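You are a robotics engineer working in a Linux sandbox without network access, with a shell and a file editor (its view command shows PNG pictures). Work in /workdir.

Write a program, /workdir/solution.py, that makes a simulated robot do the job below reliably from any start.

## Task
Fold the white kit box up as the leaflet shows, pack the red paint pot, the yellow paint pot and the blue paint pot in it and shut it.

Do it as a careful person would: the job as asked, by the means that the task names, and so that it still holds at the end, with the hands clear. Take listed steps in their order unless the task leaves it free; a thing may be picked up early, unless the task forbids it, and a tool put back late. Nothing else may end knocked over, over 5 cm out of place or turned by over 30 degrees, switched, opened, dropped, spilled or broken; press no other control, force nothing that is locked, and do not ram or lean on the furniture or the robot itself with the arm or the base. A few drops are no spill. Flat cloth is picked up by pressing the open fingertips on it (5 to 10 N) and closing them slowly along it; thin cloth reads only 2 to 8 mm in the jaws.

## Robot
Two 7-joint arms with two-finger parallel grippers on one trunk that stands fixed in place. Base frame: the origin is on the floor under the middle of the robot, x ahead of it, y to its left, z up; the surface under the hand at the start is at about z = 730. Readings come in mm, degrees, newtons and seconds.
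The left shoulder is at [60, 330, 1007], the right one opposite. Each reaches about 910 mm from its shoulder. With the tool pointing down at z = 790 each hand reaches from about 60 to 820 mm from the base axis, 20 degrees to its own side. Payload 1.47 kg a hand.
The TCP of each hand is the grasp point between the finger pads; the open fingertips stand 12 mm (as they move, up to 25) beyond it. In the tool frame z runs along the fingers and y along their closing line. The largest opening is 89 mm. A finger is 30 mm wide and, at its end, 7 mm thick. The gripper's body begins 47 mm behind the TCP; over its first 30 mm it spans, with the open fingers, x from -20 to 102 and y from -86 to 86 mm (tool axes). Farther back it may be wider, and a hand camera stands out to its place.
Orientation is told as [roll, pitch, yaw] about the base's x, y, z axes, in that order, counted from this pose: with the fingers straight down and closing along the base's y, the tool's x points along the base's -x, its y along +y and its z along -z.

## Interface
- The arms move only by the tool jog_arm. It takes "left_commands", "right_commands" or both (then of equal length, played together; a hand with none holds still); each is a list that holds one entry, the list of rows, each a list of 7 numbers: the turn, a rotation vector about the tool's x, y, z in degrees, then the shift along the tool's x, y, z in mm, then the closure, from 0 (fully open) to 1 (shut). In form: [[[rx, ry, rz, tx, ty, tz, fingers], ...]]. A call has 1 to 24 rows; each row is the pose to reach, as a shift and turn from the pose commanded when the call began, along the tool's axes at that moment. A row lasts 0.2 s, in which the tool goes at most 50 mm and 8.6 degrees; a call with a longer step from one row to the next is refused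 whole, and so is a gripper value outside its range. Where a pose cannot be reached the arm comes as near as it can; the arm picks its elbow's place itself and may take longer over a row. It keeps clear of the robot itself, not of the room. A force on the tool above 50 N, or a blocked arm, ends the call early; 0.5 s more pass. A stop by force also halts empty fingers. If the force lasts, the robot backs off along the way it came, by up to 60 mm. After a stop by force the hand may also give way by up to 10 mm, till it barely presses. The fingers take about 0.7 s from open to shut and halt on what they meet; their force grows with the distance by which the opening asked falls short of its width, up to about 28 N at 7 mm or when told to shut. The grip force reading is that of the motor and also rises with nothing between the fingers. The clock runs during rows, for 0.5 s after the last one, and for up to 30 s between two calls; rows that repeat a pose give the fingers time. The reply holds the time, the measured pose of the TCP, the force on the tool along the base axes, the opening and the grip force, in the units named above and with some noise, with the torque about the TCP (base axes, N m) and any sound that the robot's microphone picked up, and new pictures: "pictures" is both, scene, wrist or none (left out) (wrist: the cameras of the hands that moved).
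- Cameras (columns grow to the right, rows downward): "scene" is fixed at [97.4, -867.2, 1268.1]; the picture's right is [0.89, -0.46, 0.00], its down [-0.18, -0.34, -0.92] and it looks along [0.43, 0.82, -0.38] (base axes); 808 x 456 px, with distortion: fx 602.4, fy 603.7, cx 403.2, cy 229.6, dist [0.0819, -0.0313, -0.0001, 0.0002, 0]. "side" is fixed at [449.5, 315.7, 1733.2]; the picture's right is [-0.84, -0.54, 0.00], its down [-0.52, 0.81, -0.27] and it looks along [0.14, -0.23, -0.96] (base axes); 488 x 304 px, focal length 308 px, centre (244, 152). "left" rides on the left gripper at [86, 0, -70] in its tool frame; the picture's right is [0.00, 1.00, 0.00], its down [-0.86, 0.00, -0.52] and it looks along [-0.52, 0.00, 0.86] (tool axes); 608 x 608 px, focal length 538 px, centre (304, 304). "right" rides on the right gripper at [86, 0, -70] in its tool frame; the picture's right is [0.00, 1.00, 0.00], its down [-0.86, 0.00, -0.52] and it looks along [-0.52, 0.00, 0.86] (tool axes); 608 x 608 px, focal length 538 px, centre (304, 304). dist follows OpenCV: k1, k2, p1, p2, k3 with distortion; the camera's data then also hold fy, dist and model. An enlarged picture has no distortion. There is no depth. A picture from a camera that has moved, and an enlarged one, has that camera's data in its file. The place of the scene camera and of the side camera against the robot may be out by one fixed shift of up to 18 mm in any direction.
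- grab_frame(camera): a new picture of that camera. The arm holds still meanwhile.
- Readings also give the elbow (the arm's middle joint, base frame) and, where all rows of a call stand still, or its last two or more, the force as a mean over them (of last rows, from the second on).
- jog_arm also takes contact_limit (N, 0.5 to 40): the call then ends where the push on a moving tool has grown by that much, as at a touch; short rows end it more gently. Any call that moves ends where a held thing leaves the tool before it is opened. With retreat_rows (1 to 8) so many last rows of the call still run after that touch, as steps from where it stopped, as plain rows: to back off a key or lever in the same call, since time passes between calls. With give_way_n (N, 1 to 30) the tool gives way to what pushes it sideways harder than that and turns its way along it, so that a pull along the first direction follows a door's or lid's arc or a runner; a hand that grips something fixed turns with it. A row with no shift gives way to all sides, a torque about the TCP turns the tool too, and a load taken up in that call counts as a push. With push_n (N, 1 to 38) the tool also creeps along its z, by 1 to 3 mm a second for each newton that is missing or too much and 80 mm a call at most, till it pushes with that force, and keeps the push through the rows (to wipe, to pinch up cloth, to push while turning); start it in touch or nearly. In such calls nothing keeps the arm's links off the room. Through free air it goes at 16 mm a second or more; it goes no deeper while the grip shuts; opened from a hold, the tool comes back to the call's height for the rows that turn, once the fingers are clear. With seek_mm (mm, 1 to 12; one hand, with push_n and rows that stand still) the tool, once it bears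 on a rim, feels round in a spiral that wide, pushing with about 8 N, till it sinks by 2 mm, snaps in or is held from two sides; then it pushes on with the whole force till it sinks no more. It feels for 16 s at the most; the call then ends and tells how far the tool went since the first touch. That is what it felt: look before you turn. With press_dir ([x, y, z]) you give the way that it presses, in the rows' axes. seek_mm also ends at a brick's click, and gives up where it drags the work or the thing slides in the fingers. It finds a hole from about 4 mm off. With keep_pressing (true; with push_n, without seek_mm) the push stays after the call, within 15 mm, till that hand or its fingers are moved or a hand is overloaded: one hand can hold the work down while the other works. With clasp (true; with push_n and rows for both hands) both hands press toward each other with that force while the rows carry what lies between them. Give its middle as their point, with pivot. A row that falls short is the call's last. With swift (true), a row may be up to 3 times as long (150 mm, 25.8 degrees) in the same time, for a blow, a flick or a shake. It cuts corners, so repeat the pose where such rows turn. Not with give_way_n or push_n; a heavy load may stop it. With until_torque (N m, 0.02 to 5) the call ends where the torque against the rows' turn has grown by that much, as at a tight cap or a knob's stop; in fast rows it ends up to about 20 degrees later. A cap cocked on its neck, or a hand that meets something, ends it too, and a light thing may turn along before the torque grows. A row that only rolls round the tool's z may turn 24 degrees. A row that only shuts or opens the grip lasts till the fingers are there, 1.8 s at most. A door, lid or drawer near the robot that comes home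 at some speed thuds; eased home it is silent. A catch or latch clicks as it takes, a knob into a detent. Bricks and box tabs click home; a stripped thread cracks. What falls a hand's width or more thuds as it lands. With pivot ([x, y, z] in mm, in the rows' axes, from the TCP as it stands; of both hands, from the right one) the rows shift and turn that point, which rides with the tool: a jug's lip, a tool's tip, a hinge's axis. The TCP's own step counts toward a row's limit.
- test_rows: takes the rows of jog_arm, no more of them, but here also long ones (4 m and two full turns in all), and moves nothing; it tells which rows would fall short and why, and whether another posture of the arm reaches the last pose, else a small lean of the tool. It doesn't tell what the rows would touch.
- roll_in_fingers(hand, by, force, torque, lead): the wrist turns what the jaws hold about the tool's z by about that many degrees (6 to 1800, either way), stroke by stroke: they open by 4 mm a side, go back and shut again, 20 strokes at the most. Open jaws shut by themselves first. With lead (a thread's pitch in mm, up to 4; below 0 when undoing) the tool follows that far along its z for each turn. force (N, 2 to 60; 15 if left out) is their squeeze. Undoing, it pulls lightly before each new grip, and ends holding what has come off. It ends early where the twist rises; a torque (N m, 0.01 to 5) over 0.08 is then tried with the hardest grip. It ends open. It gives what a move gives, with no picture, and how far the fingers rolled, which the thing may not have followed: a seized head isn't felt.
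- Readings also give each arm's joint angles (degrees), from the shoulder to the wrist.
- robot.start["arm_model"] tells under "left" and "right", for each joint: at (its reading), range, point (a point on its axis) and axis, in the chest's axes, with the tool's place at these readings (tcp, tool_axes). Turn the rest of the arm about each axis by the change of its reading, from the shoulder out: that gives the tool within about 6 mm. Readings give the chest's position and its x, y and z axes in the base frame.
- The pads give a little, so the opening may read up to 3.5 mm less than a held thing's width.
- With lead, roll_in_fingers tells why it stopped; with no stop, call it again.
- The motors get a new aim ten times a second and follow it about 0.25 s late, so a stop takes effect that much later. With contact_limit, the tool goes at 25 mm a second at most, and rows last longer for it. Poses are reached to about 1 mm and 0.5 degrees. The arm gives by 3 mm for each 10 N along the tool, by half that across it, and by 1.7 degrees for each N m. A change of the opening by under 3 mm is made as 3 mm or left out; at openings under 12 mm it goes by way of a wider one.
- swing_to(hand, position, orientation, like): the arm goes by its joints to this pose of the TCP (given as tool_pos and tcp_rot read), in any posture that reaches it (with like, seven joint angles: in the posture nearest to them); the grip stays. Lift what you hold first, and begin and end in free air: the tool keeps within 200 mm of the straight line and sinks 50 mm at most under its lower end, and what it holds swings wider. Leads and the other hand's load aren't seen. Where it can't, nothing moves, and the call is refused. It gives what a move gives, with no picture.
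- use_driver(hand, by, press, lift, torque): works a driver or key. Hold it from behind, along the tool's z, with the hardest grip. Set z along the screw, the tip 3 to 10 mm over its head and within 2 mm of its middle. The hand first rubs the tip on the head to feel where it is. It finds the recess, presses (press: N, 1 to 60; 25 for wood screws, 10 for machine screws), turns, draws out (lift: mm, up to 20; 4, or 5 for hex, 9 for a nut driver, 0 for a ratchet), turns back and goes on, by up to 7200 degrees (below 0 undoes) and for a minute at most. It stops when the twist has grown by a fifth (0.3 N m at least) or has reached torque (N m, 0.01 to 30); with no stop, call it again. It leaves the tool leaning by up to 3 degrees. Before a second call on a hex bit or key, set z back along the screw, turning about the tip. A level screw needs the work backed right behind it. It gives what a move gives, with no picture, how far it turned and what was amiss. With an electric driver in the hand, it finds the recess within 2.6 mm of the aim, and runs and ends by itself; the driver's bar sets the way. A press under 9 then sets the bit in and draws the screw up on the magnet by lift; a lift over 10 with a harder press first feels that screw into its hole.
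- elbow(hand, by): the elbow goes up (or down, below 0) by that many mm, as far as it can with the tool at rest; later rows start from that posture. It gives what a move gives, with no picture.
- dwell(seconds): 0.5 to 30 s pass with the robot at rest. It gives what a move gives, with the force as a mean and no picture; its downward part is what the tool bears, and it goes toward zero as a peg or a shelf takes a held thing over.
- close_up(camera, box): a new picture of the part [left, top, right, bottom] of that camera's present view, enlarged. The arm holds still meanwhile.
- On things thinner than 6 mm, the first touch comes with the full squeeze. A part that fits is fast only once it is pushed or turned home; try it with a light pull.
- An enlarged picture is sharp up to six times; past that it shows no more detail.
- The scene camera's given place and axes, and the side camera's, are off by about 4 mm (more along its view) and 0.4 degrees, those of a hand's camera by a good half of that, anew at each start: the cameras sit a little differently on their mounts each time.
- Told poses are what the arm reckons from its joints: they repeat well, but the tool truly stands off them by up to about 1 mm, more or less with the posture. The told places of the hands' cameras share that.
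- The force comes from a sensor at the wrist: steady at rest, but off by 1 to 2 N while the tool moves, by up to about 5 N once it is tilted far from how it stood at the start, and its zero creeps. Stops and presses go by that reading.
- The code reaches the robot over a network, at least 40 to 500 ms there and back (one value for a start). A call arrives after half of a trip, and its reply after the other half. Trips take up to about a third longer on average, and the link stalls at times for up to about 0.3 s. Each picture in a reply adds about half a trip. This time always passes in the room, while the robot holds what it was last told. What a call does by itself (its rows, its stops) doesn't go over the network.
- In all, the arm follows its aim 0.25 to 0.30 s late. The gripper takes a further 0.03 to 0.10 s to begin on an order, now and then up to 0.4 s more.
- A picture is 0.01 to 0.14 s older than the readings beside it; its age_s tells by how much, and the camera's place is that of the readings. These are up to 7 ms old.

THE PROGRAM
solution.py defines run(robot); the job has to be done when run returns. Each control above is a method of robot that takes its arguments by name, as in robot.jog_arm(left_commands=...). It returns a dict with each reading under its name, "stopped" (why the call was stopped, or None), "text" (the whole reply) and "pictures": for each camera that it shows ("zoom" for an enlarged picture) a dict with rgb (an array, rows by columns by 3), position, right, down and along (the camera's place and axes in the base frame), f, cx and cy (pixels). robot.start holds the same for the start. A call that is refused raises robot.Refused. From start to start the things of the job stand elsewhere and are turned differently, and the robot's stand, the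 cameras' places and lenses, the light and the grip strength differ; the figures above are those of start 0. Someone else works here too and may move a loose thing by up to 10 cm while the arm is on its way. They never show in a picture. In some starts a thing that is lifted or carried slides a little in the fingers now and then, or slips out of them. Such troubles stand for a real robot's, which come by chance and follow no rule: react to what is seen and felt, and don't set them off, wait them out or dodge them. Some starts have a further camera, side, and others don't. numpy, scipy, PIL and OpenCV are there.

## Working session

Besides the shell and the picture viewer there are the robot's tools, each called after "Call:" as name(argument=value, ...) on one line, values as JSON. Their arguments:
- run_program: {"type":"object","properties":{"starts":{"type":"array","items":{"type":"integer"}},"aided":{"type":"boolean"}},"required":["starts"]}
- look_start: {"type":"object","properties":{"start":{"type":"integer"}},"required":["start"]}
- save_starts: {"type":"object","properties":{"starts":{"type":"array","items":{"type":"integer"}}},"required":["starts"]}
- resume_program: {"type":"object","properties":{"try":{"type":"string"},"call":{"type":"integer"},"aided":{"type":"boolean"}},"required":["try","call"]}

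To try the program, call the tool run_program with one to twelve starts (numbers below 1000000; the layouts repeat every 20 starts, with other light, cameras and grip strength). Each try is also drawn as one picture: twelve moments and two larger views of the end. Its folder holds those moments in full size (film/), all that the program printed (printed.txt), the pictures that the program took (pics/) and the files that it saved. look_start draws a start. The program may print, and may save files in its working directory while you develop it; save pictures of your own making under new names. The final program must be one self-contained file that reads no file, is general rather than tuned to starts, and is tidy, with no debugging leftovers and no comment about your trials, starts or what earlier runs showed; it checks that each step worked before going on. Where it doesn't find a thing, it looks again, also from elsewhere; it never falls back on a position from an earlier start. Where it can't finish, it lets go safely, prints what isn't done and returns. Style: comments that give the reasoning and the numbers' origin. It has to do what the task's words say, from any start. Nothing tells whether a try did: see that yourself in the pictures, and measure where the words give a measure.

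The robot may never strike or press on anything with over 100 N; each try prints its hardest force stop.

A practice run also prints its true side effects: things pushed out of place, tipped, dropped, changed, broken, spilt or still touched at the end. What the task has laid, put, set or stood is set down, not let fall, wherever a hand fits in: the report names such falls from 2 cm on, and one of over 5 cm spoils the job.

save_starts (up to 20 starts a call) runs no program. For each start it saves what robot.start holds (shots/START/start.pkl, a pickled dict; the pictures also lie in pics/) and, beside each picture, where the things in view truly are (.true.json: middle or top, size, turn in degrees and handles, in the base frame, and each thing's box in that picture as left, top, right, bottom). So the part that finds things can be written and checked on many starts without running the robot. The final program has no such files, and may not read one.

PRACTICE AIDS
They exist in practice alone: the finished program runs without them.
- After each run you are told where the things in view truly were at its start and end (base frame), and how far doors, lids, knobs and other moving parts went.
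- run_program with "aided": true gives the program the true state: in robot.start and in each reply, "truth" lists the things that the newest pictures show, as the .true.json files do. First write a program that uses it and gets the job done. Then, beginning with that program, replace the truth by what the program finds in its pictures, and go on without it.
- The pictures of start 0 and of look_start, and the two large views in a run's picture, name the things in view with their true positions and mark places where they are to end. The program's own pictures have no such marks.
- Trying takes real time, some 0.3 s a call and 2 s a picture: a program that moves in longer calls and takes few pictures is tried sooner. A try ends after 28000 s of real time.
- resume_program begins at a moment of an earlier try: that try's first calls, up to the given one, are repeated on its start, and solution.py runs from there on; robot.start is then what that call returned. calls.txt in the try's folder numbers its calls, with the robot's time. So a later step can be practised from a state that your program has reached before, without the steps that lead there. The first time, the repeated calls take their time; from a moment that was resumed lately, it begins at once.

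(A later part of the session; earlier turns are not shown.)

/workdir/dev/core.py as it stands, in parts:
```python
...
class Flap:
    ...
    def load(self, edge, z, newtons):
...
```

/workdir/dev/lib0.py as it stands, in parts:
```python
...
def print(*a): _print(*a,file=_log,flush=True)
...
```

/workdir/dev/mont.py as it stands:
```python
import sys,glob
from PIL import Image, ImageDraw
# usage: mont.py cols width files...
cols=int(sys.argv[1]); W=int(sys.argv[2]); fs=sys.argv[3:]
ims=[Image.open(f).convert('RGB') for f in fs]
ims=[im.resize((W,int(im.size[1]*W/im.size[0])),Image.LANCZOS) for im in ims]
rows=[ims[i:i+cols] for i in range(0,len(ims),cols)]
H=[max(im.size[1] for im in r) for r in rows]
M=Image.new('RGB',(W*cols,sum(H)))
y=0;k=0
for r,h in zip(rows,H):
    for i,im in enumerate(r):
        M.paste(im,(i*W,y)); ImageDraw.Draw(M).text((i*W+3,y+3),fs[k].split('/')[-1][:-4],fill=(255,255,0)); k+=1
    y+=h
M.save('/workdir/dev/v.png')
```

View /workdir/dev/v.png

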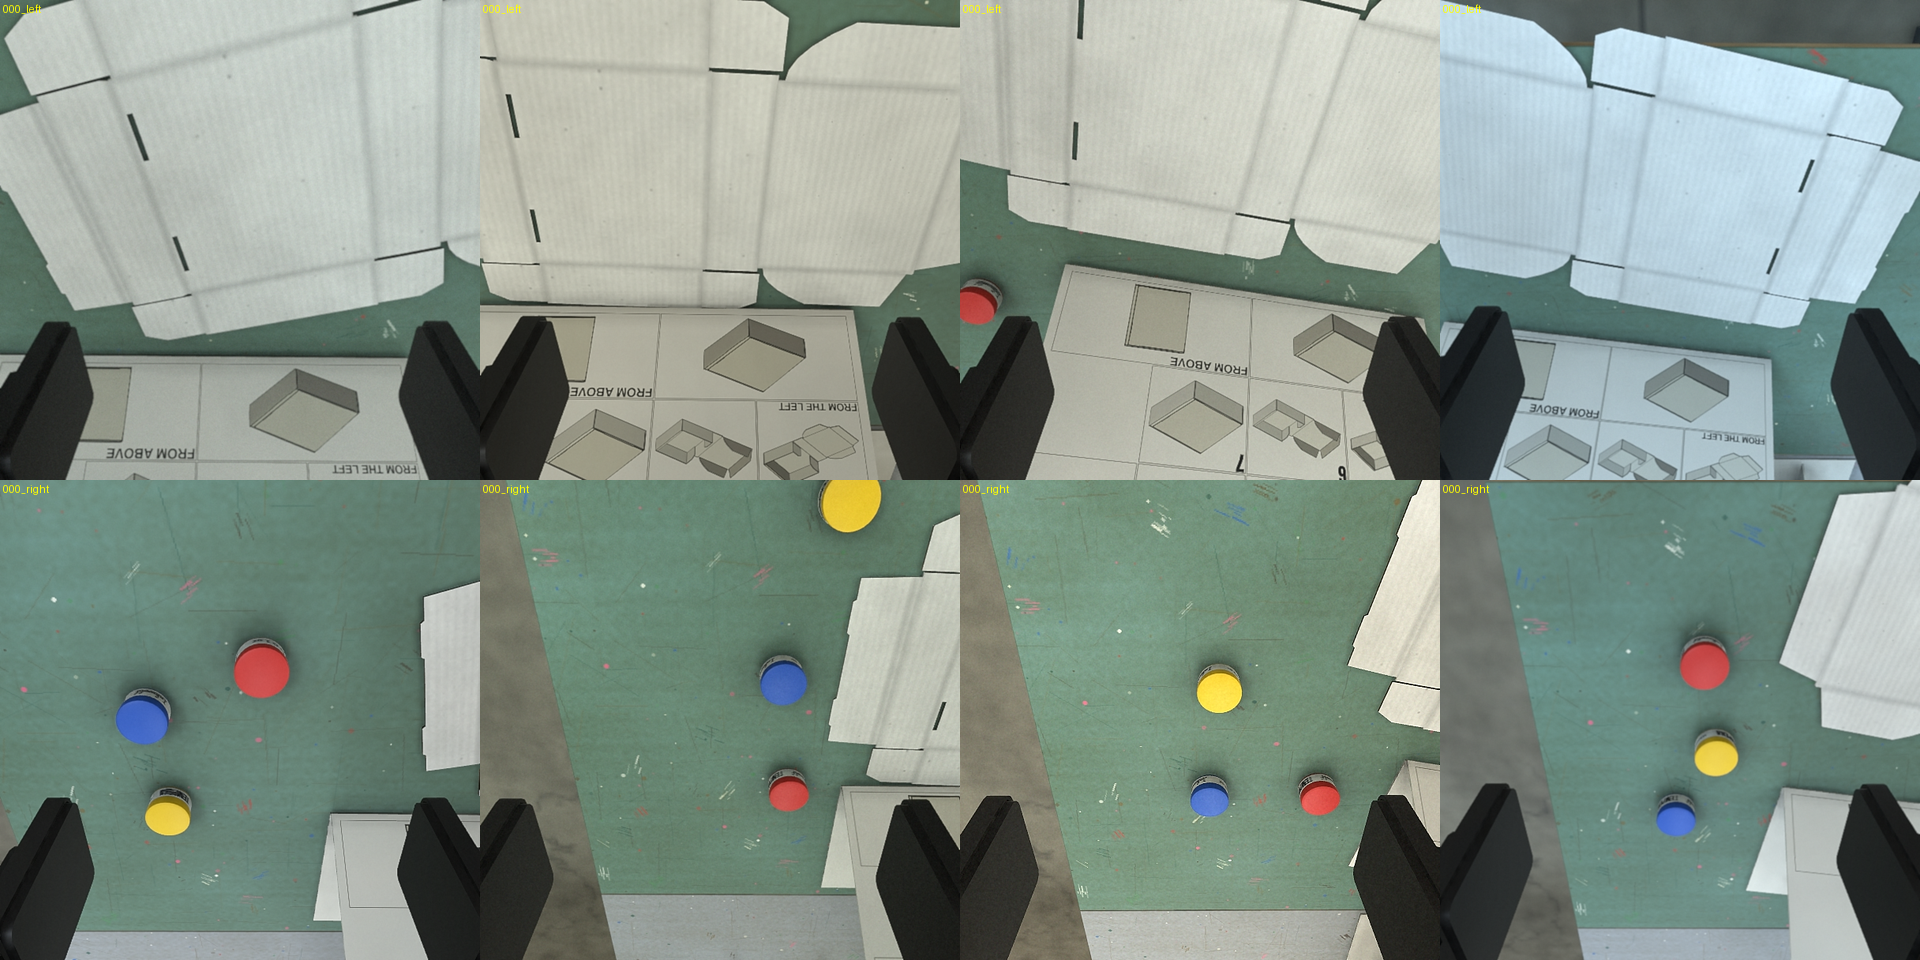

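```bash
cd /workdir
cat > dev/p1_arms.py <<'E'
"""Fold the white kit box as its leaflet shows, pack the three paint pots and shut it.

Lengths are in mm, angles in degrees, forces in N.

The blank lies flat, so no flap can be gripped at first. One hand therefore pins the card to the
table while the other prises a flap up by its cut edge. A crease keeps only a little over half of
what it is bent by, so each is bent well past the angle at which it is to stay. The hand cameras
fit a jointed model of the box before and after every step: that finds a box which has been moved,
and shows whether the step has worked.
"""
import cv2
import numpy as np
from scipy.spatial.transform import Rotation

TABLE = 730.0                                   # height of the table top, as the task gives it
UP = np.array([0.0, 0.0, 1.0])


class Trouble(Exception):
    """A step has not worked."""


def turn(axis, degrees):
    axis = np.asarray(axis, float)
    return Rotation.from_rotvec(axis / np.linalg.norm(axis) * np.radians(degrees)).as_matrix()


def cos(degrees):
    return np.cos(np.radians(degrees))


def sin(degrees):
    return np.sin(np.radians(degrees))


# --------------------------------------------------------------------------------------- the arms

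DOWN_POSE = np.diag([-1.0, 1.0, -1.0])          # the tool's axes at roll, pitch and yaw 0
OPENING = 88.9                                  # what the open fingers read
HALF_WIDE, HALF_THICK = 15.3, 6.0               # the two shut fingertips together, along tool x and y
TCP_TO_WRIST = 247.0                            # from the arm model, as are the next two
WRIST_OFFSET, WRIST_REACH = 76.0, 625.0         # the reach stops some 15 mm short of a straight arm
LENS = np.array([86.0, 0.0, -70.0])             # a hand camera's place and line of sight, in tool axes
SIGHT = np.array([-0.5174, 0.0, 0.8557])
SIGHT_SLANT = 31.2                              # the angle between that line and the fingers
# Fitted to how far the tool yields when it presses on the table (N mm per radian).
JOINT_SPRINGS = 1e3 * np.array([2500.0, 1200.0, 750.0, 750.0, 2500.0, 2500.0, 2500.0])


def tip_length(width):
    """How far the fingertips stand beyond the TCP: they swing on links 55 mm long."""
    return np.sqrt(55.0 ** 2 - (width / 2 - 9.3) ** 2) - 29.7


class Hand:
    """One arm. A pose is (the middle between the fingertips, the tool's axes, the opening)."""

    def __init__(self, job, name):
        self.job, self.name = job, name
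        self.side = 1 if name == "left" else -1
        self.shoulder = np.array([60.0, 330.0 * self.side, 1007.0])
        self.model = job.robot.start["arm_model"][name]
        self.width = float(np.clip(self.read("width"), 0.0, OPENING))
        self.mount = np.zeros(6)                # the camera's error on its mount: shift, turn
        self.unloaded = None                    # while it presses: where it would just hover
        self.sync()

    def read(self, what):
        return np.array(self.job.reply[f"{self.name}_{what}"], float)

    def force(self):
        return self.read("wrist_force")

    def measured(self):
        rotation = Rotation.from_euler("xyz", self.read("tcp_rot"), degrees=True).as_matrix()
        return self.read("tool_pos"), rotation @ DOWN_POSE

    def sync(self):
        """Rows count from the commanded pose; after a stop that is the measured one."""
        self.tcp, self.axes = self.measured()

    def tip(self):
        tcp, axes = self.measured()
        return tcp + axes[:, 2] * tip_length(self.width)

    def aim(self):
        return self.tcp + self.axes[:, 2] * tip_length(self.width)

    def links(self):
        """A point on each joint's axis, the axes' directions and the tip, from the arm model."""
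        rotation, offset, points, directions = np.eye(3), np.zeros(3), [], []
        for point, axis, at, now in zip(self.model["point"], self.model["axis"], self.model["at"],
                                        self.read("joint angles")):
            points.append(rotation @ point + offset)
            directions.append(rotation @ axis)
            step = turn(directions[-1], now - at)
            rotation, offset = step @ rotation, step @ (offset - points[-1]) + points[-1]
        tip = rotation @ (self.model["tcp"] + np.array(self.model["tool_axes"][2]) * tip_length(self.width))
        chest = np.array(self.job.robot.start["chest position"])
        return np.array(points) + chest, np.array(directions), tip + offset + chest

    def give(self):
        """How far the tip yields to a force (mm per N, base axes): joints and tool are springs."""
        points, directions, tip = self.links()
        levers = np.cross(directions, tip - points)
        return levers.T @ (levers / JOINT_SPRINGS[:, None]) + self.axes @ np.diag([0.17, 0.17, 0.3]) @ self.axes.T

    def lean_and_yaw(self, axes):
        """Split an orientation, counting the yaw the way round that the last joint can turn."""
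        across = np.cross(-UP, axes[:, 2])
        lean = across / np.sinc(np.arccos(np.clip(-axes[2, 2], -1.0, 1.0)) / np.pi)
        upright = Rotation.from_rotvec(-lean).as_matrix() @ axes
        yaw = np.degrees(np.arctan2(-upright[0, 1], upright[1, 1]))
        return lean, self.side * ((self.side * yaw + 30.0) % 360.0 - 30.0)

    def spread(self, way, step):
        """One pose for each row: at most `step` apart, and 7.4 degrees, so a call turns under 180."""
        rows, tcp, width = [], self.tcp, self.width
        lean, yaw = self.lean_and_yaw(self.axes)
        for tip, axes, to_width in way:
            to_tcp = tip - axes[:, 2] * tip_length(to_width)
            to_lean, to_yaw = self.lean_and_yaw(axes)
            angle = np.degrees(np.linalg.norm(to_lean - lean)) + abs(to_yaw - yaw)
            count = max(1, int(np.ceil(max(np.linalg.norm(to_tcp - tcp) / step, angle / 7.4))))
            for share in np.arange(1, count + 1) / count:
                rotation = Rotation.from_rotvec(lean + share * (to_lean - lean)).as_matrix()
                rows.append((tcp + share * (to_tcp - tcp),
                             rotation @ turn(UP, yaw + share * (to_yaw - yaw)) @ DOWN_POSE,
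                             width + share * (to_width - width)))
            tcp, lean, yaw, width = to_tcp, to_lean, to_yaw, to_width
        return rows

    def go(self, way, step=30.0, settle=0, touch=None):
        """Pass through these poses, `step` mm a row, and stand for `settle` rows at the last.

        With `touch` (N) the move ends at a contact and returns True. Such a stop slackens both
        arms, so it is of no use while the other hand presses."""
        poses = self.spread(way, step)
        poses += poses[-1:] * settle
        for first in range(0, len(poses), 24):
            part = poses[first:first + 24]
            rows = [[*np.degrees(Rotation.from_matrix(self.axes.T @ axes).as_rotvec()).tolist(),
                     *(self.axes.T @ (tcp - self.tcp)).tolist(), float(np.clip(1 - width / OPENING, 0, 1))]
                    for tcp, axes, width in part]
            limit = {"contact_limit": touch} if touch else {}
            reply = self.job.call("jog_arm", **{f"{self.name}_commands": [rows]}, pictures="none", **limit)
            self.tcp, self.axes, self.width = part[-1]
            if reply["stopped"]:
                for hand in self.job.hands.values():
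                    hand.sync()
                if touch:
                    return True
                raise Trouble(f"the {self.name} arm stopped: {reply['stopped']}")
            if "out of reach" in reply["text"]:
                self.sync()
                raise Trouble(f"the {self.name} hand cannot reach its place")
        return False

    def shift(self, by, step=30.0, **options):
        return self.go([(self.aim() + by, self.axes, self.width)], step, **options)

    def grip(self, width):
        """Open or shut the fingers with their tips kept in place."""
        self.go([(self.aim(), self.axes, width)], settle=4)

    def travel(self, tip, axes, width):
        """Go to a pose in free air, first rising over the box's walls."""
        here = self.aim()
        rise = [(here + (TABLE + 95.0 - here[2]) * UP, self.axes, self.width)] if here[2] < TABLE + 85.0 else []
        self.go(rise + [(tip, axes, width)], 45.0)

    def lean_to_reach(self, points, axes, wrist=(0.0, 0.0, -TCP_TO_WRIST - 24.5)):
        """Lean the tool toward its shoulder until the wrist is within reach at all these points."""
        for lean in np.arange(0.0, 41.0, 2.0):
            leant = turn(np.cross(UP, self.shoulder - points[0]), lean) @ axes
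            arms = np.array(points) + leant @ wrist - self.shoulder
            along = arms @ leant[:, 2]
            if np.hypot(np.sqrt((arms ** 2).sum(1) - along ** 2) - WRIST_OFFSET, along).max() < WRIST_REACH:
                break
        return leant

    def face(self, target, axes, distance):
        """Aim the camera at a point from that distance, with the fingers open and out of the picture."""
        tcp = -distance * SIGHT - LENS
        axes = self.lean_to_reach([target], axes, tcp - [0.0, 0.0, TCP_TO_WRIST])
        tip = target + axes @ (tcp + [0.0, 0.0, tip_length(OPENING)])
        if np.linalg.norm(tip - self.aim()) > 25.0 or not np.allclose(axes, self.axes, atol=0.1):
            self.travel(tip, axes, OPENING)

    def press(self, wanted):
        """From 4 mm over the card, press until the tool feels this force."""
        free = self.force()
        self.unloaded = self.aim()
        self.shift(-6.5 * UP, 3.5, settle=1)
        for _ in range(7):
            felt = self.force() - free
            missing = wanted - felt
            if abs(missing[2]) < 0.12 * wanted[2] + 0.8 and np.hypot(*missing[:2]) < 2.5:
                return
            self.shift(-self.give() @ missing if felt[2] > 1.5 else -2.5 * UP, 5.0, settle=1)
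        if (self.force() - free)[2] < 0.7 * wanted[2]:
            raise Trouble("the card gives way under the holding hand")

    def unpress(self):
        """Take the load off the way it was put on, so that the fingers do not drag the card."""
        if self.unloaded is not None:
            spot, self.unloaded = self.unloaded, None
            self.go([(spot, self.axes, self.width), (spot + 8.0 * UP, self.axes, self.width)], 5.0)


class Place:
    """Axes on the table: u points away from the robot, v toward the working hand's side, z up.

    For the right hand they are mirrored, so one description of a move serves either hand."""

    def __init__(self, job, centre, yaw, side):
        self.origin, self.side = np.array([centre[0], centre[1], TABLE]), side
        self.axes = turn(UP, yaw) @ np.diag([1.0, side, 1.0])
        self.u, self.v = self.axes[:, 0], self.axes[:, 1]
        self.worker, self.holder = (job.hands[name] for name in ("left", "right")[::side])

    def point(self, u, v, z=0.0):
        return self.origin + self.axes @ np.array([u, v, z], float)

    def tool(self, yaw, lean_v=0.0, lean_u=0.0):
        """Yaw 0 has the camera toward the robot, 90 toward -v; leans tip the wrist toward +v and +u."""
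        rotation = turn([0, 1, 0], lean_u) @ turn([1, 0, 0], -lean_v) @ turn(UP, yaw)
        return self.axes @ rotation @ DOWN_POSE @ np.diag([1.0, self.side, 1.0])


E
cat > dev/t_survey.py <<'E'
import pickle
class Job:
    def __init__(s,robot):
        s.robot,s.reply=robot,robot.start
        s.hands={n:Hand(s,n) for n in ('left','right')}
    def call(s,what,**a):
        s.reply=getattr(s.robot,what)(**a); return s.reply
def run(robot):
    job=Job(robot); out=[]
    def shot(h,tag):
        r=robot.grab_frame(camera=h.name); out.append(dict(tag=tag,hand=h.name,pic=r['pictures'][h.name],truth=r.get('truth'),reply={k:v for k,v in job.reply.items() if k not in('pictures','truth')}))
    T={t['name']:t for t in robot.start['truth']}['white kit box']
    try:
        for side,y in ((1,300),(-1,-130)):
            P=Place(job,(530,y),0,side); P.worker.face(P.origin,P.tool(90,SIGHT_SLANT),620)
        for h in job.hands.values(): shot(h,'survey')
        yaw=(T['yaw']+90)%180-90
        for side in (1,-1):
            P=Place(job,T['centre'][:2],yaw,side)
            P.worker.face(P.point(0,92),P.tool(90,35),400); shot(P.worker,'look')
            P.worker.face(P.point(0,92),P.tool(180,10,-SIGHT_SLANT*-1*0+0),400) if False else None
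            P.worker.face(P.point(0,92),P.tool(180,12,-SIGHT_SLANT),400); shot(P.worker,'turned')
            P.worker.face(P.point(0,250),P.tool(90,35),400)
    except Trouble as e: print('TROUBLE',e)
    pickle.dump(out,open('views.pkl','wb'))
E
cat dev/p1_arms.py dev/t_survey.py > solution.py; python3 -c "
import ast;ast.parse(open('/workdir/solution.py').read())"; grep -n "down\|NOTE" runs/030_start6/log.txt | cut -c1-150 | tail -14
```

```text
25:   down [-1.4 -1.1  3.9] [-1.1 -0.6 29.4] [-0.  -0.  -0.1] 9.6 5.4
27:   down [ 0.6 -0.7  3.9] [-0.3 -1.  25.9] [-0.  -0.1 -0.1] 9.6 5.0
29:   down [ 2.2 -0.2  4.6] [ 0.2 -0.8 22.5] [ 0.  -0.1 -0.1] 9.6 4.3
31:   down [ 0.8 -1.1  8.4] [ 0.1 -0.8 20.9] [-0.1  0.3 -0.1] 9.1 5.3
33:   down [-1.1 -2.6 13.1] [-0.3 -0.9 20. ] [-0.1  0.5 -0.1] 9.1 4.9
35:   down [-3.1 -4.3 17.8] [-0.2 -0.8 19.4] [-0.1  0.7 -0.1] 9.1 4.7
37:   down [-4.8 -5.6 22.3] [-0.1 -0.5 18.5] [-0.2  0.9 -0.1] 9.6 6.2
39:  NOTE heard: click, click
40:   down [-6.8 -7.4 26.8] [ 0.1 -0.3 17.3] [-0.2  1.  -0.2] 9.6 6.6
42:   down [-9.2 -9.1 32.2] [ 0.1 -0.1 17. ] [-0.3  1.2 -0.2] 9.9 6.6
44:   down [-11.5  -9.9  35.6] [ 0.  -0.1 16.4] [-0.4  1.5 -0.2] 9.9 7.5
46:  NOTE stops so far: 1, the hardest at 50 N
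47:  NOTE stopped in row 2 (right hand): the force on the tool passed its limit at 50 N (the readings are from after the stop); the commanded pose is 
```

Call:
run_program(starts=[3,6,8,10,13,16], aided=true)

```text
start 3: the program ran to its end; ended at 30 s after 14 calls; force stops 0; side effects: none; picture: runs/035_start3/film.png
truly, at the start (base frame, mm): white kit box middle [551.0, 110.0, 731.0], turned 28.0 degrees; red paint pot middle [528.0, -161.0, 744.0], turned -12.0 degrees; white kit box inside top [551.0, 112.0, 733.0], turned 28.0 degrees; yellow paint pot middle [638.0, -298.0, 744.0], turned -53.0 degrees; blue paint pot middle [556.0, -246.0, 744.0], turned 149.0 degrees; white kit box left side middle [442.0, 53.0, 731.0], turned to 0.0 degrees (shut 90.0, open 0.0); white kit box left back ear middle [390.0, 153.0, 731.0], turned to 0.0 degrees (shut 90.0, open 0.0); white kit box back wall middle [499.0, 211.0, 731.0], turned to -0.0 degrees (shut 90.0, open 0.0); white kit box left front ear middle [494.0, -46.0, 731.0], turned to -0.0 degrees (shut 90.0, open 0.0); white kit box left lid wing middle [348.0, 257.0, 731.0], turned to 0.0 degrees (shut 90.0, open 0.0); white kit box lid middle [449.0, 306.0, 731.0], turned to 0.0 degrees (shut 90.0, open 0.0); white kit box front wall middle [604.0, 10.0, 731.0], turned to -0.0 degrees (shut 90.0, open 0.0); white kit box wall top middle [618.0, -17.0, 731.0], turned to -0.0 degrees (shut 90.0, open 0.0); white kit box inner wall middle [631.0, -43.0, 731.0], turned to -0.0 degrees (shut 90.0, open 0.0); white kit box right side middle [661.0, 167.0, 731.0], turned to 0.0 degrees (shut 90.0, open 0.0); white kit box right back ear middle [608.0, 267.0, 731.0], turned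 to 0.0 degrees (shut 90.0, open 0.0)
truly, at the end (base frame, mm): white kit box middle [551.0, 110.0, 731.0], turned 28.0 degrees; red paint pot middle [528.0, -161.0, 744.0], turned -12.0 degrees; white kit box inside top [551.0, 112.0, 733.0], turned 28.0 degrees; yellow paint pot middle [638.0, -298.0, 744.0], turned -53.0 degrees; blue paint pot middle [556.0, -246.0, 744.0], turned 149.0 degrees; white kit box lid flap middle [401.0, 398.0, 731.0], turned to 0.0 degrees (shut 90.0, open 0.0); white kit box lid middle [449.0, 306.0, 731.0], turned to 0.0 degrees (shut 90.0, open 0.0); white kit box inner wall middle [631.0, -43.0, 731.0], turned to -0.0 degrees (shut 90.0, open 0.0); white kit box left lid wing middle [348.0, 257.0, 731.0], turned to 0.0 degrees (shut 90.0, open 0.0); white kit box right lid wing middle [547.0, 362.0, 731.0], turned to 0.0 degrees (shut 90.0, open 0.0); white kit box wall top middle [618.0, -17.0, 731.0], turned to -0.0 degrees (shut 90.0, open 0.0); white kit box front wall middle [604.0, 10.0, 731.0], turned to -0.0 degrees (shut 90.0, open 0.0); white kit box back wall middle [499.0, 211.0, 731.0], turned to -0.0 degrees (shut 90.0, open 0.0); white kit box left front ear middle [494.0, -46.0, 731.0], turned to -0.0 degrees (shut 90.0, open 0.0); white kit box left back ear middle [390.0, 153.0, 731.0], turned to 0.0 degrees (shut 90.0, open 0.0); white kit box right back ear middle [608.0, 267.0, 731.0], turned to 0.0 degrees (shut 90.0, open 0.0)
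truly, parts that move: white kit box left side turns from 90 (shut) to 0 (open) degrees: 0 at the start, 0 to 0 on the way, 0 at the end; white kit box left back ear turns from 90 (shut) to 0 (open) degrees: 0 at the start, 0 to 0 on the way, 0 at the end; white kit box back wall turns from 90 (shut) to 0 (open) degrees: -0 at the start, -0 to -0 on the way, -0 at the end; white kit box left front ear turns from 90 (shut) to 0 (open) degrees: -0 at the start, -0 to -0 on the way, -0 at the end; white kit box left lid wing turns from 90 (shut) to 0 (open) degrees: 0 at the start, 0 to 0 on the way, 0 at the end; white kit box lid turns from 90 (shut) to 0 (open) degrees: 0 at the start, 0 to 0 on the way, 0 at the end; white kit box front wall turns from 90 (shut) to 0 (open) degrees: -0 at the start, -0 to -0 on the way, -0 at the end; white kit box wall top turns from 90 (shut) to 0 (open) degrees: -0 at the start, -0 to -0 on the way, -0 at the end

start 6: the program ran to its end; ended at 31 s after 14 calls; force stops 0; side effects: none; picture: runs/035_start6/film.png
truly, at the start (base frame, mm): white kit box middle [645.0, 262.0, 731.0], turned -5.0 degrees; red paint pot middle [518.0, -146.0, 744.0], turned -106.0 degrees; white kit box inside top [645.0, 264.0, 733.0], turned -5.0 degrees; yellow paint pot middle [766.0, 5.0, 744.0], turned 95.0 degrees; blue paint pot middle [657.0, -31.0, 744.0], turned 48.0 degrees; white kit box left side middle [522.0, 273.0, 731.0], turned to 0.0 degrees (shut 90.0, open 0.0); white kit box left front ear middle [513.0, 161.0, 731.0], turned to -0.0 degrees (shut 90.0, open 0.0); white kit box inner wall middle [630.0, 90.0, 731.0], turned to -0.0 degrees (shut 90.0, open 0.0); white kit box left back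 ear middle [533.0, 385.0, 731.0], turned to 0.0 degrees (shut 90.0, open 0.0); white kit box wall top middle [632.0, 120.0, 731.0], turned to -0.0 degrees (shut 90.0, open 0.0); white kit box front wall middle [635.0, 149.0, 731.0], turned to -0.0 degrees (shut 90.0, open 0.0); white kit box left lid wing middle [553.0, 496.0, 731.0], turned to 0.0 degrees (shut 90.0, open 0.0)
truly, at the end (base frame, mm): white kit box middle [645.0, 262.0, 731.0], turned -5.0 degrees; red paint pot middle [518.0, -146.0, 744.0], turned -106.0 degrees; white kit box inside top [645.0, 264.0, 733.0], turned -5.0 degrees; yellow paint pot middle [766.0, 5.0, 744.0], turned 95.0 degrees; blue paint pot middle [657.0, -31.0, 744.0], turned 48.0 degrees; white kit box lid flap middle [674.0, 586.0, 731.0], turned to 0.0 degrees (shut 90.0, open 0.0); white kit box lid middle [665.0, 483.0, 731.0], turned to 0.0 degrees (shut 90.0, open 0.0); white kit box left lid wing middle [553.0, 496.0, 731.0], turned to 0.0 degrees (shut 90.0, open 0.0); white kit box inner wall middle [630.0, 90.0, 731.0], turned to -0.0 degrees (shut 90.0, open 0.0); white kit box wall top middle [632.0, 120.0, 731.0], turned to -0.0 degrees (shut 90.0, open 0.0); white kit box right lid wing middle [777.0, 476.0, 731.0], turned to 0.0 degrees (shut 90.0, open 0.0); white kit box back wall middle [655.0, 375.0, 731.0], turned to -0.0 degrees (shut 90.0, open 0.0); white kit box left back ear middle [533.0, 385.0, 731.0], turned to 0.0 degrees (shut 90.0, open 0.0); white kit box front wall middle [635.0, 149.0, 731.0], turned to -0.0 degrees (shut 90.0, open 0.0); white kit box right front ear middle [758.0, 139.0, 731.0], turned to -0.0 degrees (shut 90.0, open 0.0); white kit box left front ear middle [513.0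, 161.0, 731.0], turned to -0.0 degrees (shut 90.0, open 0.0)
truly, parts that move: white kit box left side turns from 90 (shut) to 0 (open) degrees: 0 at the start, 0 to 0 on the way, 0 at the end; white kit box left front ear turns from 90 (shut) to 0 (open) degrees: -0 at the start, -0 to -0 on the way, -0 at the end; white kit box inner wall turns from 90 (shut) to 0 (open) degrees: -0 at the start, -0 to -0 on the way, -0 at the end; white kit box left back ear turns from 90 (shut) to 0 (open) degrees: 0 at the start, 0 to 0 on the way, 0 at the end; white kit box wall top turns from 90 (shut) to 0 (open) degrees: -0 at the start, -0 to -0 on the way, -0 at the end; white kit box front wall turns from 90 (shut) to 0 (open) degrees: -0 at the start, -0 to -0 on the way, -0 at the end; white kit box left lid wing turns from 90 (shut) to 0 (open) degrees: 0 at the start, 0 to 0 on the way, 0 at the end; white kit box back wall turns from 90 (shut) to 0 (open) degrees: -0 at the start, -0 to -0 on the way, -0 at the end

start 8: the program ran to its end; ended at 32 s after 14 calls; force stops 0; side effects: none; picture: runs/035_start8/film.png
truly, at the start (base frame, mm): white kit box middle [495.0, 72.0, 731.0], turned -3.0 degrees; red paint pot middle [639.0, -172.0, 744.0], turned -26.0 degrees; white kit box inside top [495.0, 74.0, 733.0], turned -3.0 degrees; yellow paint pot middle [330.0, -146.0, 744.0], turned 1.0 degrees; blue paint pot middle [493.0, -189.0, 744.0], turned 90.0 degrees; white kit box left back ear middle [377.0, 190.0, 731.0], turned to 0.0 degrees (shut 90.0, open 0.0); white kit box back wall middle [500.0, 186.0, 731.0], turned to -0.0 degrees (shut 90.0, open 0.0); white kit box left side middle [372.0, 78.0, 731.0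], turned to 0.0 degrees (shut 90.0, open 0.0); white kit box left lid wing middle [392.0, 302.0, 731.0], turned to 0.0 degrees (shut 90.0, open 0.0); white kit box lid middle [504.0, 293.0, 731.0], turned to 0.0 degrees (shut 90.0, open 0.0); white kit box right back ear middle [623.0, 179.0, 731.0], turned to 0.0 degrees (shut 90.0, open 0.0); white kit box right side middle [618.0, 67.0, 731.0], turned to -0.0 degrees (shut 90.0, open 0.0); white kit box left front ear middle [367.0, -35.0, 731.0], turned to -0.0 degrees (shut 90.0, open 0.0); white kit box front wall middle [490.0, -41.0, 731.0], turned to -0.0 degrees (shut 90.0, open 0.0); white kit box right lid wing middle [617.0, 292.0, 731.0], turned to 0.0 degrees (shut 90.0, open 0.0); kit box leaflet middle [741.0, 105.0, 863.0], turned -91.0 degrees
truly, at the end (base frame, mm): white kit box middle [495.0, 72.0, 731.0], turned -3.0 degrees; red paint pot middle [639.0, -172.0, 744.0], turned -26.0 degrees; white kit box inside top [495.0, 74.0, 733.0], turned -3.0 degrees; yellow paint pot middle [330.0, -146.0, 744.0], turned 1.0 degrees; blue paint pot middle [493.0, -189.0, 744.0], turned 90.0 degrees; white kit box lid flap middle [509.0, 397.0, 731.0], turned to -0.0 degrees (shut 90.0, open 0.0); white kit box lid middle [504.0, 293.0, 731.0], turned to 0.0 degrees (shut 90.0, open 0.0); white kit box inner wall middle [487.0, -100.0, 731.0], turned to -0.0 degrees (shut 90.0, open 0.0); white kit box right lid wing middle [617.0, 292.0, 731.0], turned to 0.0 degrees (shut 90.0, open 0.0); white kit box left lid wing middle [392.0, 302.0, 731.0], turned to 0.0 degrees (shut 90.0, open 0.0); white kit box wall top middle [488.0, -71.0, 731.0], turned to -0.0 degrees (shut 90.0, open 0.0); white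 kit box back wall middle [500.0, 186.0, 731.0], turned to -0.0 degrees (shut 90.0, open 0.0); white kit box front wall middle [490.0, -41.0, 731.0], turned to -0.0 degrees (shut 90.0, open 0.0); white kit box right back ear middle [623.0, 179.0, 731.0], turned to 0.0 degrees (shut 90.0, open 0.0); white kit box left front ear middle [367.0, -35.0, 731.0], turned to -0.0 degrees (shut 90.0, open 0.0); white kit box left back ear middle [377.0, 190.0, 731.0], turned to 0.0 degrees (shut 90.0, open 0.0)
truly, parts that move: white kit box left back ear turns from 90 (shut) to 0 (open) degrees: 0 at the start, 0 to 0 on the way, 0 at the end; white kit box back wall turns from 90 (shut) to 0 (open) degrees: -0 at the start, -0 to -0 on the way, -0 at the end; white kit box left side turns from 90 (shut) to 0 (open) degrees: 0 at the start, 0 to 0 on the way, 0 at the end; white kit box left lid wing turns from 90 (shut) to 0 (open) degrees: 0 at the start, 0 to 0 on the way, 0 at the end; white kit box lid turns from 90 (shut) to 0 (open) degrees: 0 at the start, 0 to 0 on the way, 0 at the end; white kit box right back ear turns from 90 (shut) to 0 (open) degrees: 0 at the start, 0 to 0 on the way, 0 at the end; white kit box right side turns from 90 (shut) to 0 (open) degrees: -0 at the start, -0 to -0 on the way, -0 at the end; white kit box left front ear turns from 90 (shut) to 0 (open) degrees: -0 at the start, -0 to -0 on the way, -0 at the end

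start 10: the program ran to its end; ended at 7 s after 2 calls; force stops 0; side effects: none; picture: runs/035_start10/film.png
truly, at the start (base frame, mm): white kit box middle [460.0, 92.0, 731.0], turned 27.0 degrees; red paint pot middle [492.0, -261.0, 744.0], turned -37.0 degrees; white kit box inside top [460.0, 93.0, 733.0], turned 27.0 degrees; yellow paint pot middle [347.0, -288.0, 744.0], turned 33.0 degrees; blue paint pot middle [625.0, -153.0, 744.0], turned 13.0 degrees; white kit box back wall middle [410.0, 193.0, 731.0], turned to -0.0 degrees (shut 90.0, open 0.0); white kit box right side middle [571.0, 147.0, 731.0], turned to 0.0 degrees (shut 90.0, open 0.0); white kit box left side middle [350.0, 37.0, 731.0], turned to 0.0 degrees (shut 90.0, open 0.0); white kit box front wall middle [511.0, -9.0, 731.0], turned to -0.0 degrees (shut 90.0, open 0.0); white kit box right back ear middle [520.0, 248.0, 731.0], turned to 0.0 degrees (shut 90.0, open 0.0); white kit box left back ear middle [300.0, 137.0, 731.0], turned to 0.0 degrees (shut 90.0, open 0.0); white kit box wall top middle [525.0, -36.0, 731.0], turned to -0.0 degrees (shut 90.0, open 0.0); white kit box right front ear middle [621.0, 47.0, 731.0], turned to -0.0 degrees (shut 90.0, open 0.0); white kit box left front ear middle [401.0, -64.0, 731.0], turned to -0.0 degrees (shut 90.0, open 0.0); white kit box lid middle [361.0, 290.0, 731.0], turned to -0.0 degrees (shut 90.0, open 0.0); white kit box inner wall middle [538.0, -62.0, 731.0], turned to -0.0 degrees (shut 90.0, open 0.0)
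truly, at the end (base frame, mm): white kit box middle [460.0, 92.0, 731.0], turned 27.0 degrees; red paint pot middle [492.0, -261.0, 744.0], turned -37.0 degrees; white kit box inside top [460.0, 93.0, 733.0], turned 27.0 degrees; yellow paint pot middle [347.0, -288.0, 744.0], turned 33.0 degrees; blue paint pot middle [625.0, -153.0, 744.0], turned 13.0 degrees
truly, parts that move: white kit box back wall turns from 90 (shut) to 0 (open) degrees: -0 at the start, -0 to -0 on the way, -0 at the end; white kit box right side turns from 90 (shut) to 0 (open) degrees: 0 at the start, 0 to 0 on the way, 0 at the end; white kit box left side turns from 90 (shut) to 0 (open) degrees: 0 at the start, 0 to 0 on the way, 0 at the end; white kit box front wall turns from 90 (shut) to 0 (open) degrees: -0 at the start, -0 to -0 on the way, -0 at the end; white kit box right back ear turns from 90 (shut) to 0 (open) degrees: 0 at the start, 0 to 0 on the way, 0 at the end; white kit box left back ear turns from 90 (shut) to 0 (open) degrees: 0 at the start, 0 to 0 on the way, 0 at the end; white kit box wall top turns from 90 (shut) to 0 (open) degrees: -0 at the start, -0 to -0 on the way, -0 at the end; white kit box right front ear turns from 90 (shut) to 0 (open) degrees: -0 at the start, -0 to -0 on the way, -0 at the end
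TROUBLE the right hand cannot reach its place

start 13: the program ran to its end; ended at 30 s after 14 calls; force stops 0; side effects: none; picture: runs/035_start13/film.png
truly, at the start (base frame, mm): white kit box middle [438.0, 122.0, 731.0], turned -11.0 degrees; red paint pot middle [655.0, -100.0, 744.0], turned -19.0 degrees; white kit box inside top [438.0, 124.0, 733.0], turned -11.0 degrees; yellow paint pot middle [509.0, -224.0, 744.0], turned 86.0 degrees; blue paint pot middle [657.0, -233.0, 744.0], turned 76.0 degrees; white kit box back wall middle [459.0, 233.0, 731.0], turned to -0.0 degrees (shut 90.0, open 0.0); white kit box left side middle [317.0, 145.0, 731.0], turned to -0.0 degrees (shut 90.0, open 0.0); white kit box right side middle [559.0, 99.0, 731.0], turned to 0.0 degrees (shut 90.0, open 0.0); white kit box front wall middle [416.0, 11.0, 731.0], turned to -0.0 degrees (shut 90.0, open 0.0); white kit box left back ear middle [338.0, 256.0, 731.0], turned to 0.0 degrees (shut 90.0, open 0.0); white kit box right back ear middle [580.0, 209.0, 731.0], turned to 0.0 degrees (shut 90.0, open 0.0); white kit box wall top middle [410.0, -19.0, 731.0], turned to -0.0 degrees (shut 90.0, open 0.0); white kit box left front ear middle [296.0, 35.0, 731.0], turned to -0.0 degrees (shut 90.0, open 0.0); white kit box right front ear middle [537.0, -12.0, 731.0], turned to -0.0 degrees (shut 90.0, open 0.0); white kit box lid middle [480.0, 339.0, 731.0], turned to 0.0 degrees (shut 90.0, open 0.0); white kit box inner wall middle [405.0, -47.0, 731.0], turned to -0.0 degrees (shut 90.0, open 0.0)
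truly, at the end (base frame, mm): white kit box middle [438.0, 122.0, 731.0], turned -11.0 degrees; red paint pot middle [655.0, -100.0, 744.0], turned -19.0 degrees; white kit box inside top [438.0, 124.0, 733.0], turned -11.0 degrees; yellow paint pot middle [509.0, -224.0, 744.0], turned 86.0 degrees; blue paint pot middle [657.0, -233.0, 744.0], turned 76.0 degrees; white kit box lid flap middle [499.0, 441.0, 731.0], turned to 0.0 degrees (shut 90.0, open 0.0); white kit box lid middle [480.0, 339.0, 731.0], turned to 0.0 degrees (shut 90.0, open 0.0); white kit box inner wall middle [405.0, -47.0, 731.0], turned to -0.0 degrees (shut 90.0, open 0.0); white kit box right lid wing middle [591.0, 321.0, 731.0], turned to 0.0 degrees (shut 90.0, open 0.0); white kit box left lid wing middle [370.0, 364.0, 731.0], turned to 0.0 degrees (shut 90.0, open 0.0); white kit box wall top middle [410.0, -19.0, 731.0], turned to -0.0 degrees (shut 90.0, open 0.0); white kit box back wall middle [459.0, 233.0, 731.0], turned to -0.0 degrees (shut 90.0, open 0.0); white kit box front wall middle [416.0, 11.0, 731.0], turned to -0.0 degrees (shut 90.0, open 0.0); white kit box right back ear middle [580.0, 209.0, 731.0], turned to 0.0 degrees (shut 90.0, open 0.0); white kit box left back ear middle [338.0, 256.0, 731.0], turned to 0.0 degrees (shut 90.0, open 0.0); white kit box right front ear middle [537.0, -12.0, 731.0], turned to -0.0 degrees (shut 90.0, open 0.0)
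truly, parts that move: white kit box back wall turns from 90 (shut) to 0 (open) degrees: -0 at the start, -0 to -0 on the way, -0 at the end; white kit box left side turns from 90 (shut) to 0 (open) degrees: -0 at the start, -0 to -0 on the way, -0 at the end; white kit box right side turns from 90 (shut) to 0 (open) degrees: 0 at the start, 0 to 0 on the way, 0 at the end; white kit box front wall turns from 90 (shut) to 0 (open) degrees: -0 at the start, -0 to -0 on the way, -0 at the end; white kit box left back ear turns from 90 (shut) to 0 (open) degrees: 0 at the start, 0 to 0 on the way, 0 at the end; white kit box right back ear turns from 90 (shut) to 0 (open) degrees: 0 at the start, 0 to 0 on the way, 0 at the end; white kit box wall top turns from 90 (shut) to 0 (open) degrees: -0 at the start, -0 to -0 on the way, -0 at the end; white kit box left front ear turns from 90 (shut) to 0 (open) degrees: -0 at the start, -0 to -0 on the way, -0 at the end

start 16: the program ran to its end; ended at 33 s after 14 calls; force stops 0; side effects: none; picture: runs/035_start16/film.png
truly, at the start (base frame, mm): white kit box middle [511.0, 281.0, 731.0], turned 168.0 degrees; red paint pot middle [507.0, -151.0, 744.0], turned 13.0 degrees; white kit box inside top [510.0, 279.0, 733.0], turned 168.0 degrees; yellow paint pot middle [613.0, -135.0, 744.0], turned -135.0 degrees; blue paint pot middle [705.0, -179.0, 744.0], turned -50.0 degrees; white kit box right back ear middle [367.0, 196.0, 731.0], turned to 0.0 degrees (shut 90.0, open 0.0); white kit box right side middle [390.0, 306.0, 731.0], turned to 0.0 degrees (shut 90.0, open 0.0); white kit box lid flap middle [444.0, -37.0, 731.0], turned to 0.0 degrees (shut 90.0, open 0.0); white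 kit box back wall middle [487.0, 170.0, 731.0], turned to -0.0 degrees (shut 90.0, open 0.0); white kit box right lid wing middle [354.0, 84.0, 731.0], turned to 0.0 degrees (shut 90.0, open 0.0); white kit box right front ear middle [414.0, 416.0, 731.0], turned to -0.0 degrees (shut 90.0, open 0.0); white kit box lid middle [465.0, 64.0, 731.0], turned to -0.0 degrees (shut 90.0, open 0.0); white kit box front wall middle [534.0, 391.0, 731.0], turned to -0.0 degrees (shut 90.0, open 0.0); white kit box wall top middle [540.0, 421.0, 731.0], turned to -0.0 degrees (shut 90.0, open 0.0); white kit box left back ear middle [608.0, 145.0, 731.0], turned to 0.0 degrees (shut 90.0, open 0.0); white kit box left side middle [631.0, 255.0, 731.0], turned to 0.0 degrees (shut 90.0, open 0.0)
truly, at the end (base frame, mm): white kit box middle [511.0, 281.0, 731.0], turned 168.0 degrees; red paint pot middle [507.0, -151.0, 744.0], turned 13.0 degrees; white kit box inside top [510.0, 279.0, 733.0], turned 168.0 degrees; yellow paint pot middle [613.0, -135.0, 744.0], turned -135.0 degrees; blue paint pot middle [705.0, -179.0, 744.0], turned -50.0 degrees; white kit box lid flap middle [444.0, -37.0, 731.0], turned to 0.0 degrees (shut 90.0, open 0.0); white kit box lid middle [465.0, 64.0, 731.0], turned to -0.0 degrees (shut 90.0, open 0.0); white kit box inner wall middle [546.0, 449.0, 731.0], turned to -0.0 degrees (shut 90.0, open 0.0); white kit box right lid wing middle [354.0, 84.0, 731.0], turned to 0.0 degrees (shut 90.0, open 0.0); white kit box left lid wing middle [575.0, 38.0, 731.0], turned to 0.0 degrees (shut 90.0, open 0.0); white kit box wall top middle [540.0, 421.0, 731.0], turned to -0.0 degrees (shut 90.0, open 0.0); white kit box front wall middle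 [534.0, 391.0, 731.0], turned to -0.0 degrees (shut 90.0, open 0.0); white kit box back wall middle [487.0, 170.0, 731.0], turned to -0.0 degrees (shut 90.0, open 0.0); white kit box right front ear middle [414.0, 416.0, 731.0], turned to -0.0 degrees (shut 90.0, open 0.0); white kit box right back ear middle [367.0, 196.0, 731.0], turned to 0.0 degrees (shut 90.0, open 0.0); white kit box left back ear middle [608.0, 145.0, 731.0], turned to 0.0 degrees (shut 90.0, open 0.0)
truly, parts that move: white kit box right back ear turns from 90 (shut) to 0 (open) degrees: 0 at the start, 0 to 0 on the way, 0 at the end; white kit box right side turns from 90 (shut) to 0 (open) degrees: 0 at the start, 0 to 0 on the way, 0 at the end; white kit box lid flap turns from 90 (shut) to 0 (open) degrees: 0 at the start, 0 to 0 on the way, 0 at the end; white kit box back wall turns from 90 (shut) to 0 (open) degrees: -0 at the start, -0 to -0 on the way, -0 at the end; white kit box right lid wing turns from 90 (shut) to 0 (open) degrees: 0 at the start, 0 to 0 on the way, 0 at the end; white kit box right front ear turns from 90 (shut) to 0 (open) degrees: -0 at the start, -0 to -0 on the way, -0 at the end; white kit box lid turns from 90 (shut) to 0 (open) degrees: -0 at the start, -0 to -0 on the way, -0 at the end; white kit box front wall turns from 90 (shut) to 0 (open) degrees: -0 at the start, -0 to -0 on the way, -0 at the end
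```

```bash
cd /workdir && cut -c1-300 runs/035_start10/calls.txt; python3 - <<'E'
import pickle,numpy as np
np.set_printoptions(suppress=True,precision=0,linewidth=160)
for n in range(20):
    S=pickle.load(open(f'shots/{n}/start.pkl','rb'))
    print(n,*[f"{np.array(S[h+'_tool_pos'])} {np.array(S[h+'_tcp_rot'])} {np.array(S[h+'_joint angles'])}" for h in ('left','right')])
E
python3 dev/mont.py 6 320 runs/035_start{3,6,8,16}/pics/0*_{left,right}.png; ls runs/035_start3/pics | head -30
```

```text
1 4.2 s jog_arm
2 6.8 s jog_arm
0 [470. 254. 967.] [0. 0. 0.] [  87.  -30.  -67.  126.  -29.   69. -146.] [ 444. -130. 1058.] [ 0.  0. -0.] [  56.  -10.  -26.  112.   -4.   77. -148.]
1 [452. 228. 972.] [-0. -0. -0.] [  82.  -27.  -59.  128.  -25.   68. -145.] [ 447. -120. 1006.] [0. 0. 0.] [  37.   -7.   -8.  118.   -1.   69. -151.]
2 [ 433.  234. 1000.] [ 0.  0. -0.] [  33.  -18.  -17.  129.   -6.   68. -161.] [ 409. -217. 1026.] [0. 0. 0.] [  78.  -35.  -47.  127.  -26.   80. -138.]
3 [ 382.   85. 1055.] [0. 0. 0.] [  42.  -14.   -4.  118.   -1.   77. -142.] [ 391. -247. 1066.] [0. 0. 0.] [  74.  -41.  -42.  125.  -26.   88. -139.]
4 [444. 129. 992.] [0. 0. 0.] [  42.   -8.  -14.  121.   -2.   66. -151.] [ 420. -194. 1053.] [ 0. -0. -0.] [  82.  -31.  -48.  120.  -22.   82. -138.]
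5 [436. 156. 999.] [0. 0. 0.] [  39.  -12.  -14.  124.   -3.   68. -153.] [ 572. -201.  967.] [ 0.  0. -0.] [ -51.   42.   85.  100.  -43.   79. -137.]
6 [ 381.  262. 1071.] [0. 0. 0.] [  63.  -39.  -36.  126.  -22.   88. -145.] [ 449. -110. 1004.] [0. 0. 0.] [  32.   -6.   -3.  117.   -0.   69. -150.]
7 [ 414.  209. 1047.] [-0.  0.  0.] [  38.  -22.  -16.  124.   -6.   76. -156.] [ 589. -311.  987.] [0. 0. 0.] [ -62.   37.   83.   98.  -37.   79. -153.]
8 [ 430.  171. 1020.] [0. 0. 0.] [  39.  -15.  -14.  123.   -4.   71. -153.] [ 388. -251. 1072.] [ 0. -0.  0.] [  75.  -42.  -42.  124.  -27.   90. -139.]
9 [456. 277. 978.] [0. 0. 0.] [  61.  -21.  -48.  129.  -17.   67. -158.] [ 439. -145. 1052.] [0. 0. 0.] [  83.  -18.  -50.  114.  -14.   78. -142.]
10 [ 448.  118. 1039.] [-0. -0.  0.] [  41.   -8.  -12.  113.   -2.   74. -150.] [ 466. -386. 1037.] [0. 0. 0.] [-60. -20.  45. 119.  15.  76. 159.]
11 [ 433.  164. 1065.] [0. 0. 0.] [  40.  -14.  -14.  115.   -3.   79. -153.] [ 427. -178. 1020.] [0. 0. 0.] [  82.  -26.  -50.  124.  -21.   75. -139.]
12 [462.  28. 977.] [0. 0. 0.] [  23.    6.   14.  108.   -2.   66. -142.] [ 432. -291. 1012.] [-0.  0. -0.] [  68.  -34.  -50.  128.  -26.   77. -150.]
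13 [ 437.  152. 1048.] [ 0.  0. -0.] [  40.  -12.  -13.  116.   -3.   76. -152.] [ 392. -246. 1072.] [ 0. -0. -0.] [  75.  -41.  -42.  123.  -26.   89. -139.]
14 [ 454.   89. 1026.] [0. 0. 0.] [  29.   -3.    3.  111.    0.   72. -149.] [ 525. -255.  989.] [ 0.  0. -0.] [ -76.   25.   96.  113.  -26.   72. -151.]
15 [480. 253. 993.] [ 0. -0.  0.] [  80.  -21.  -62.  122.  -20.   70. -153.] [ 446. -220. 1054.] [ 0.  0. -0.] [  98.  -42.  -59.  116.  -35.   89. -132.]
16 [ 395.  242. 1061.] [0. 0. 0.] [  36.  -27.  -16.  126.   -8.   80. -158.] [ 430. -172. 1050.] [ 0. -0. -0.] [  84.  -26.  -50.  118.  -20.   80. -139.]
17 [ 424.  185. 1063.] [0. 0. 0.] [  39.  -18.  -15.  119.   -4.   79. -154.] [ 392. -246. 1072.] [ 0. -0. -0.] [  75.  -41.  -42.  124.  -26.   89. -139.]
18 [456.  78. 967.] [ 0. -0.  0.] [  28.    0.    5.  117.    0.   63. -148.] [ 538. -299.  991.] [ 0. -0. -0.] [ 103.  -31.  -85.  110.  -32.   75. -152.]
19 [ 414.  206. 1028.] [ 0. -0. -0.] [  38.  -21.  -16.  127.   -6.   73. -155.] [ 448. -116. 1014.] [0. 0. 0.] [  37.   -7.   -8.  116.   -1.   70. -150.]
000_left.json
000_left.png
000_right.json
000_right.png
000_scene.json
000_scene.png
000_side.json
000_side.png
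004_left.json
004_left.png
005_right.json
005_right.png
007_left.json
007_left.png
010_left.json
010_left.png
014_right.json
014_right.png
016_right.json
016_right.png
```

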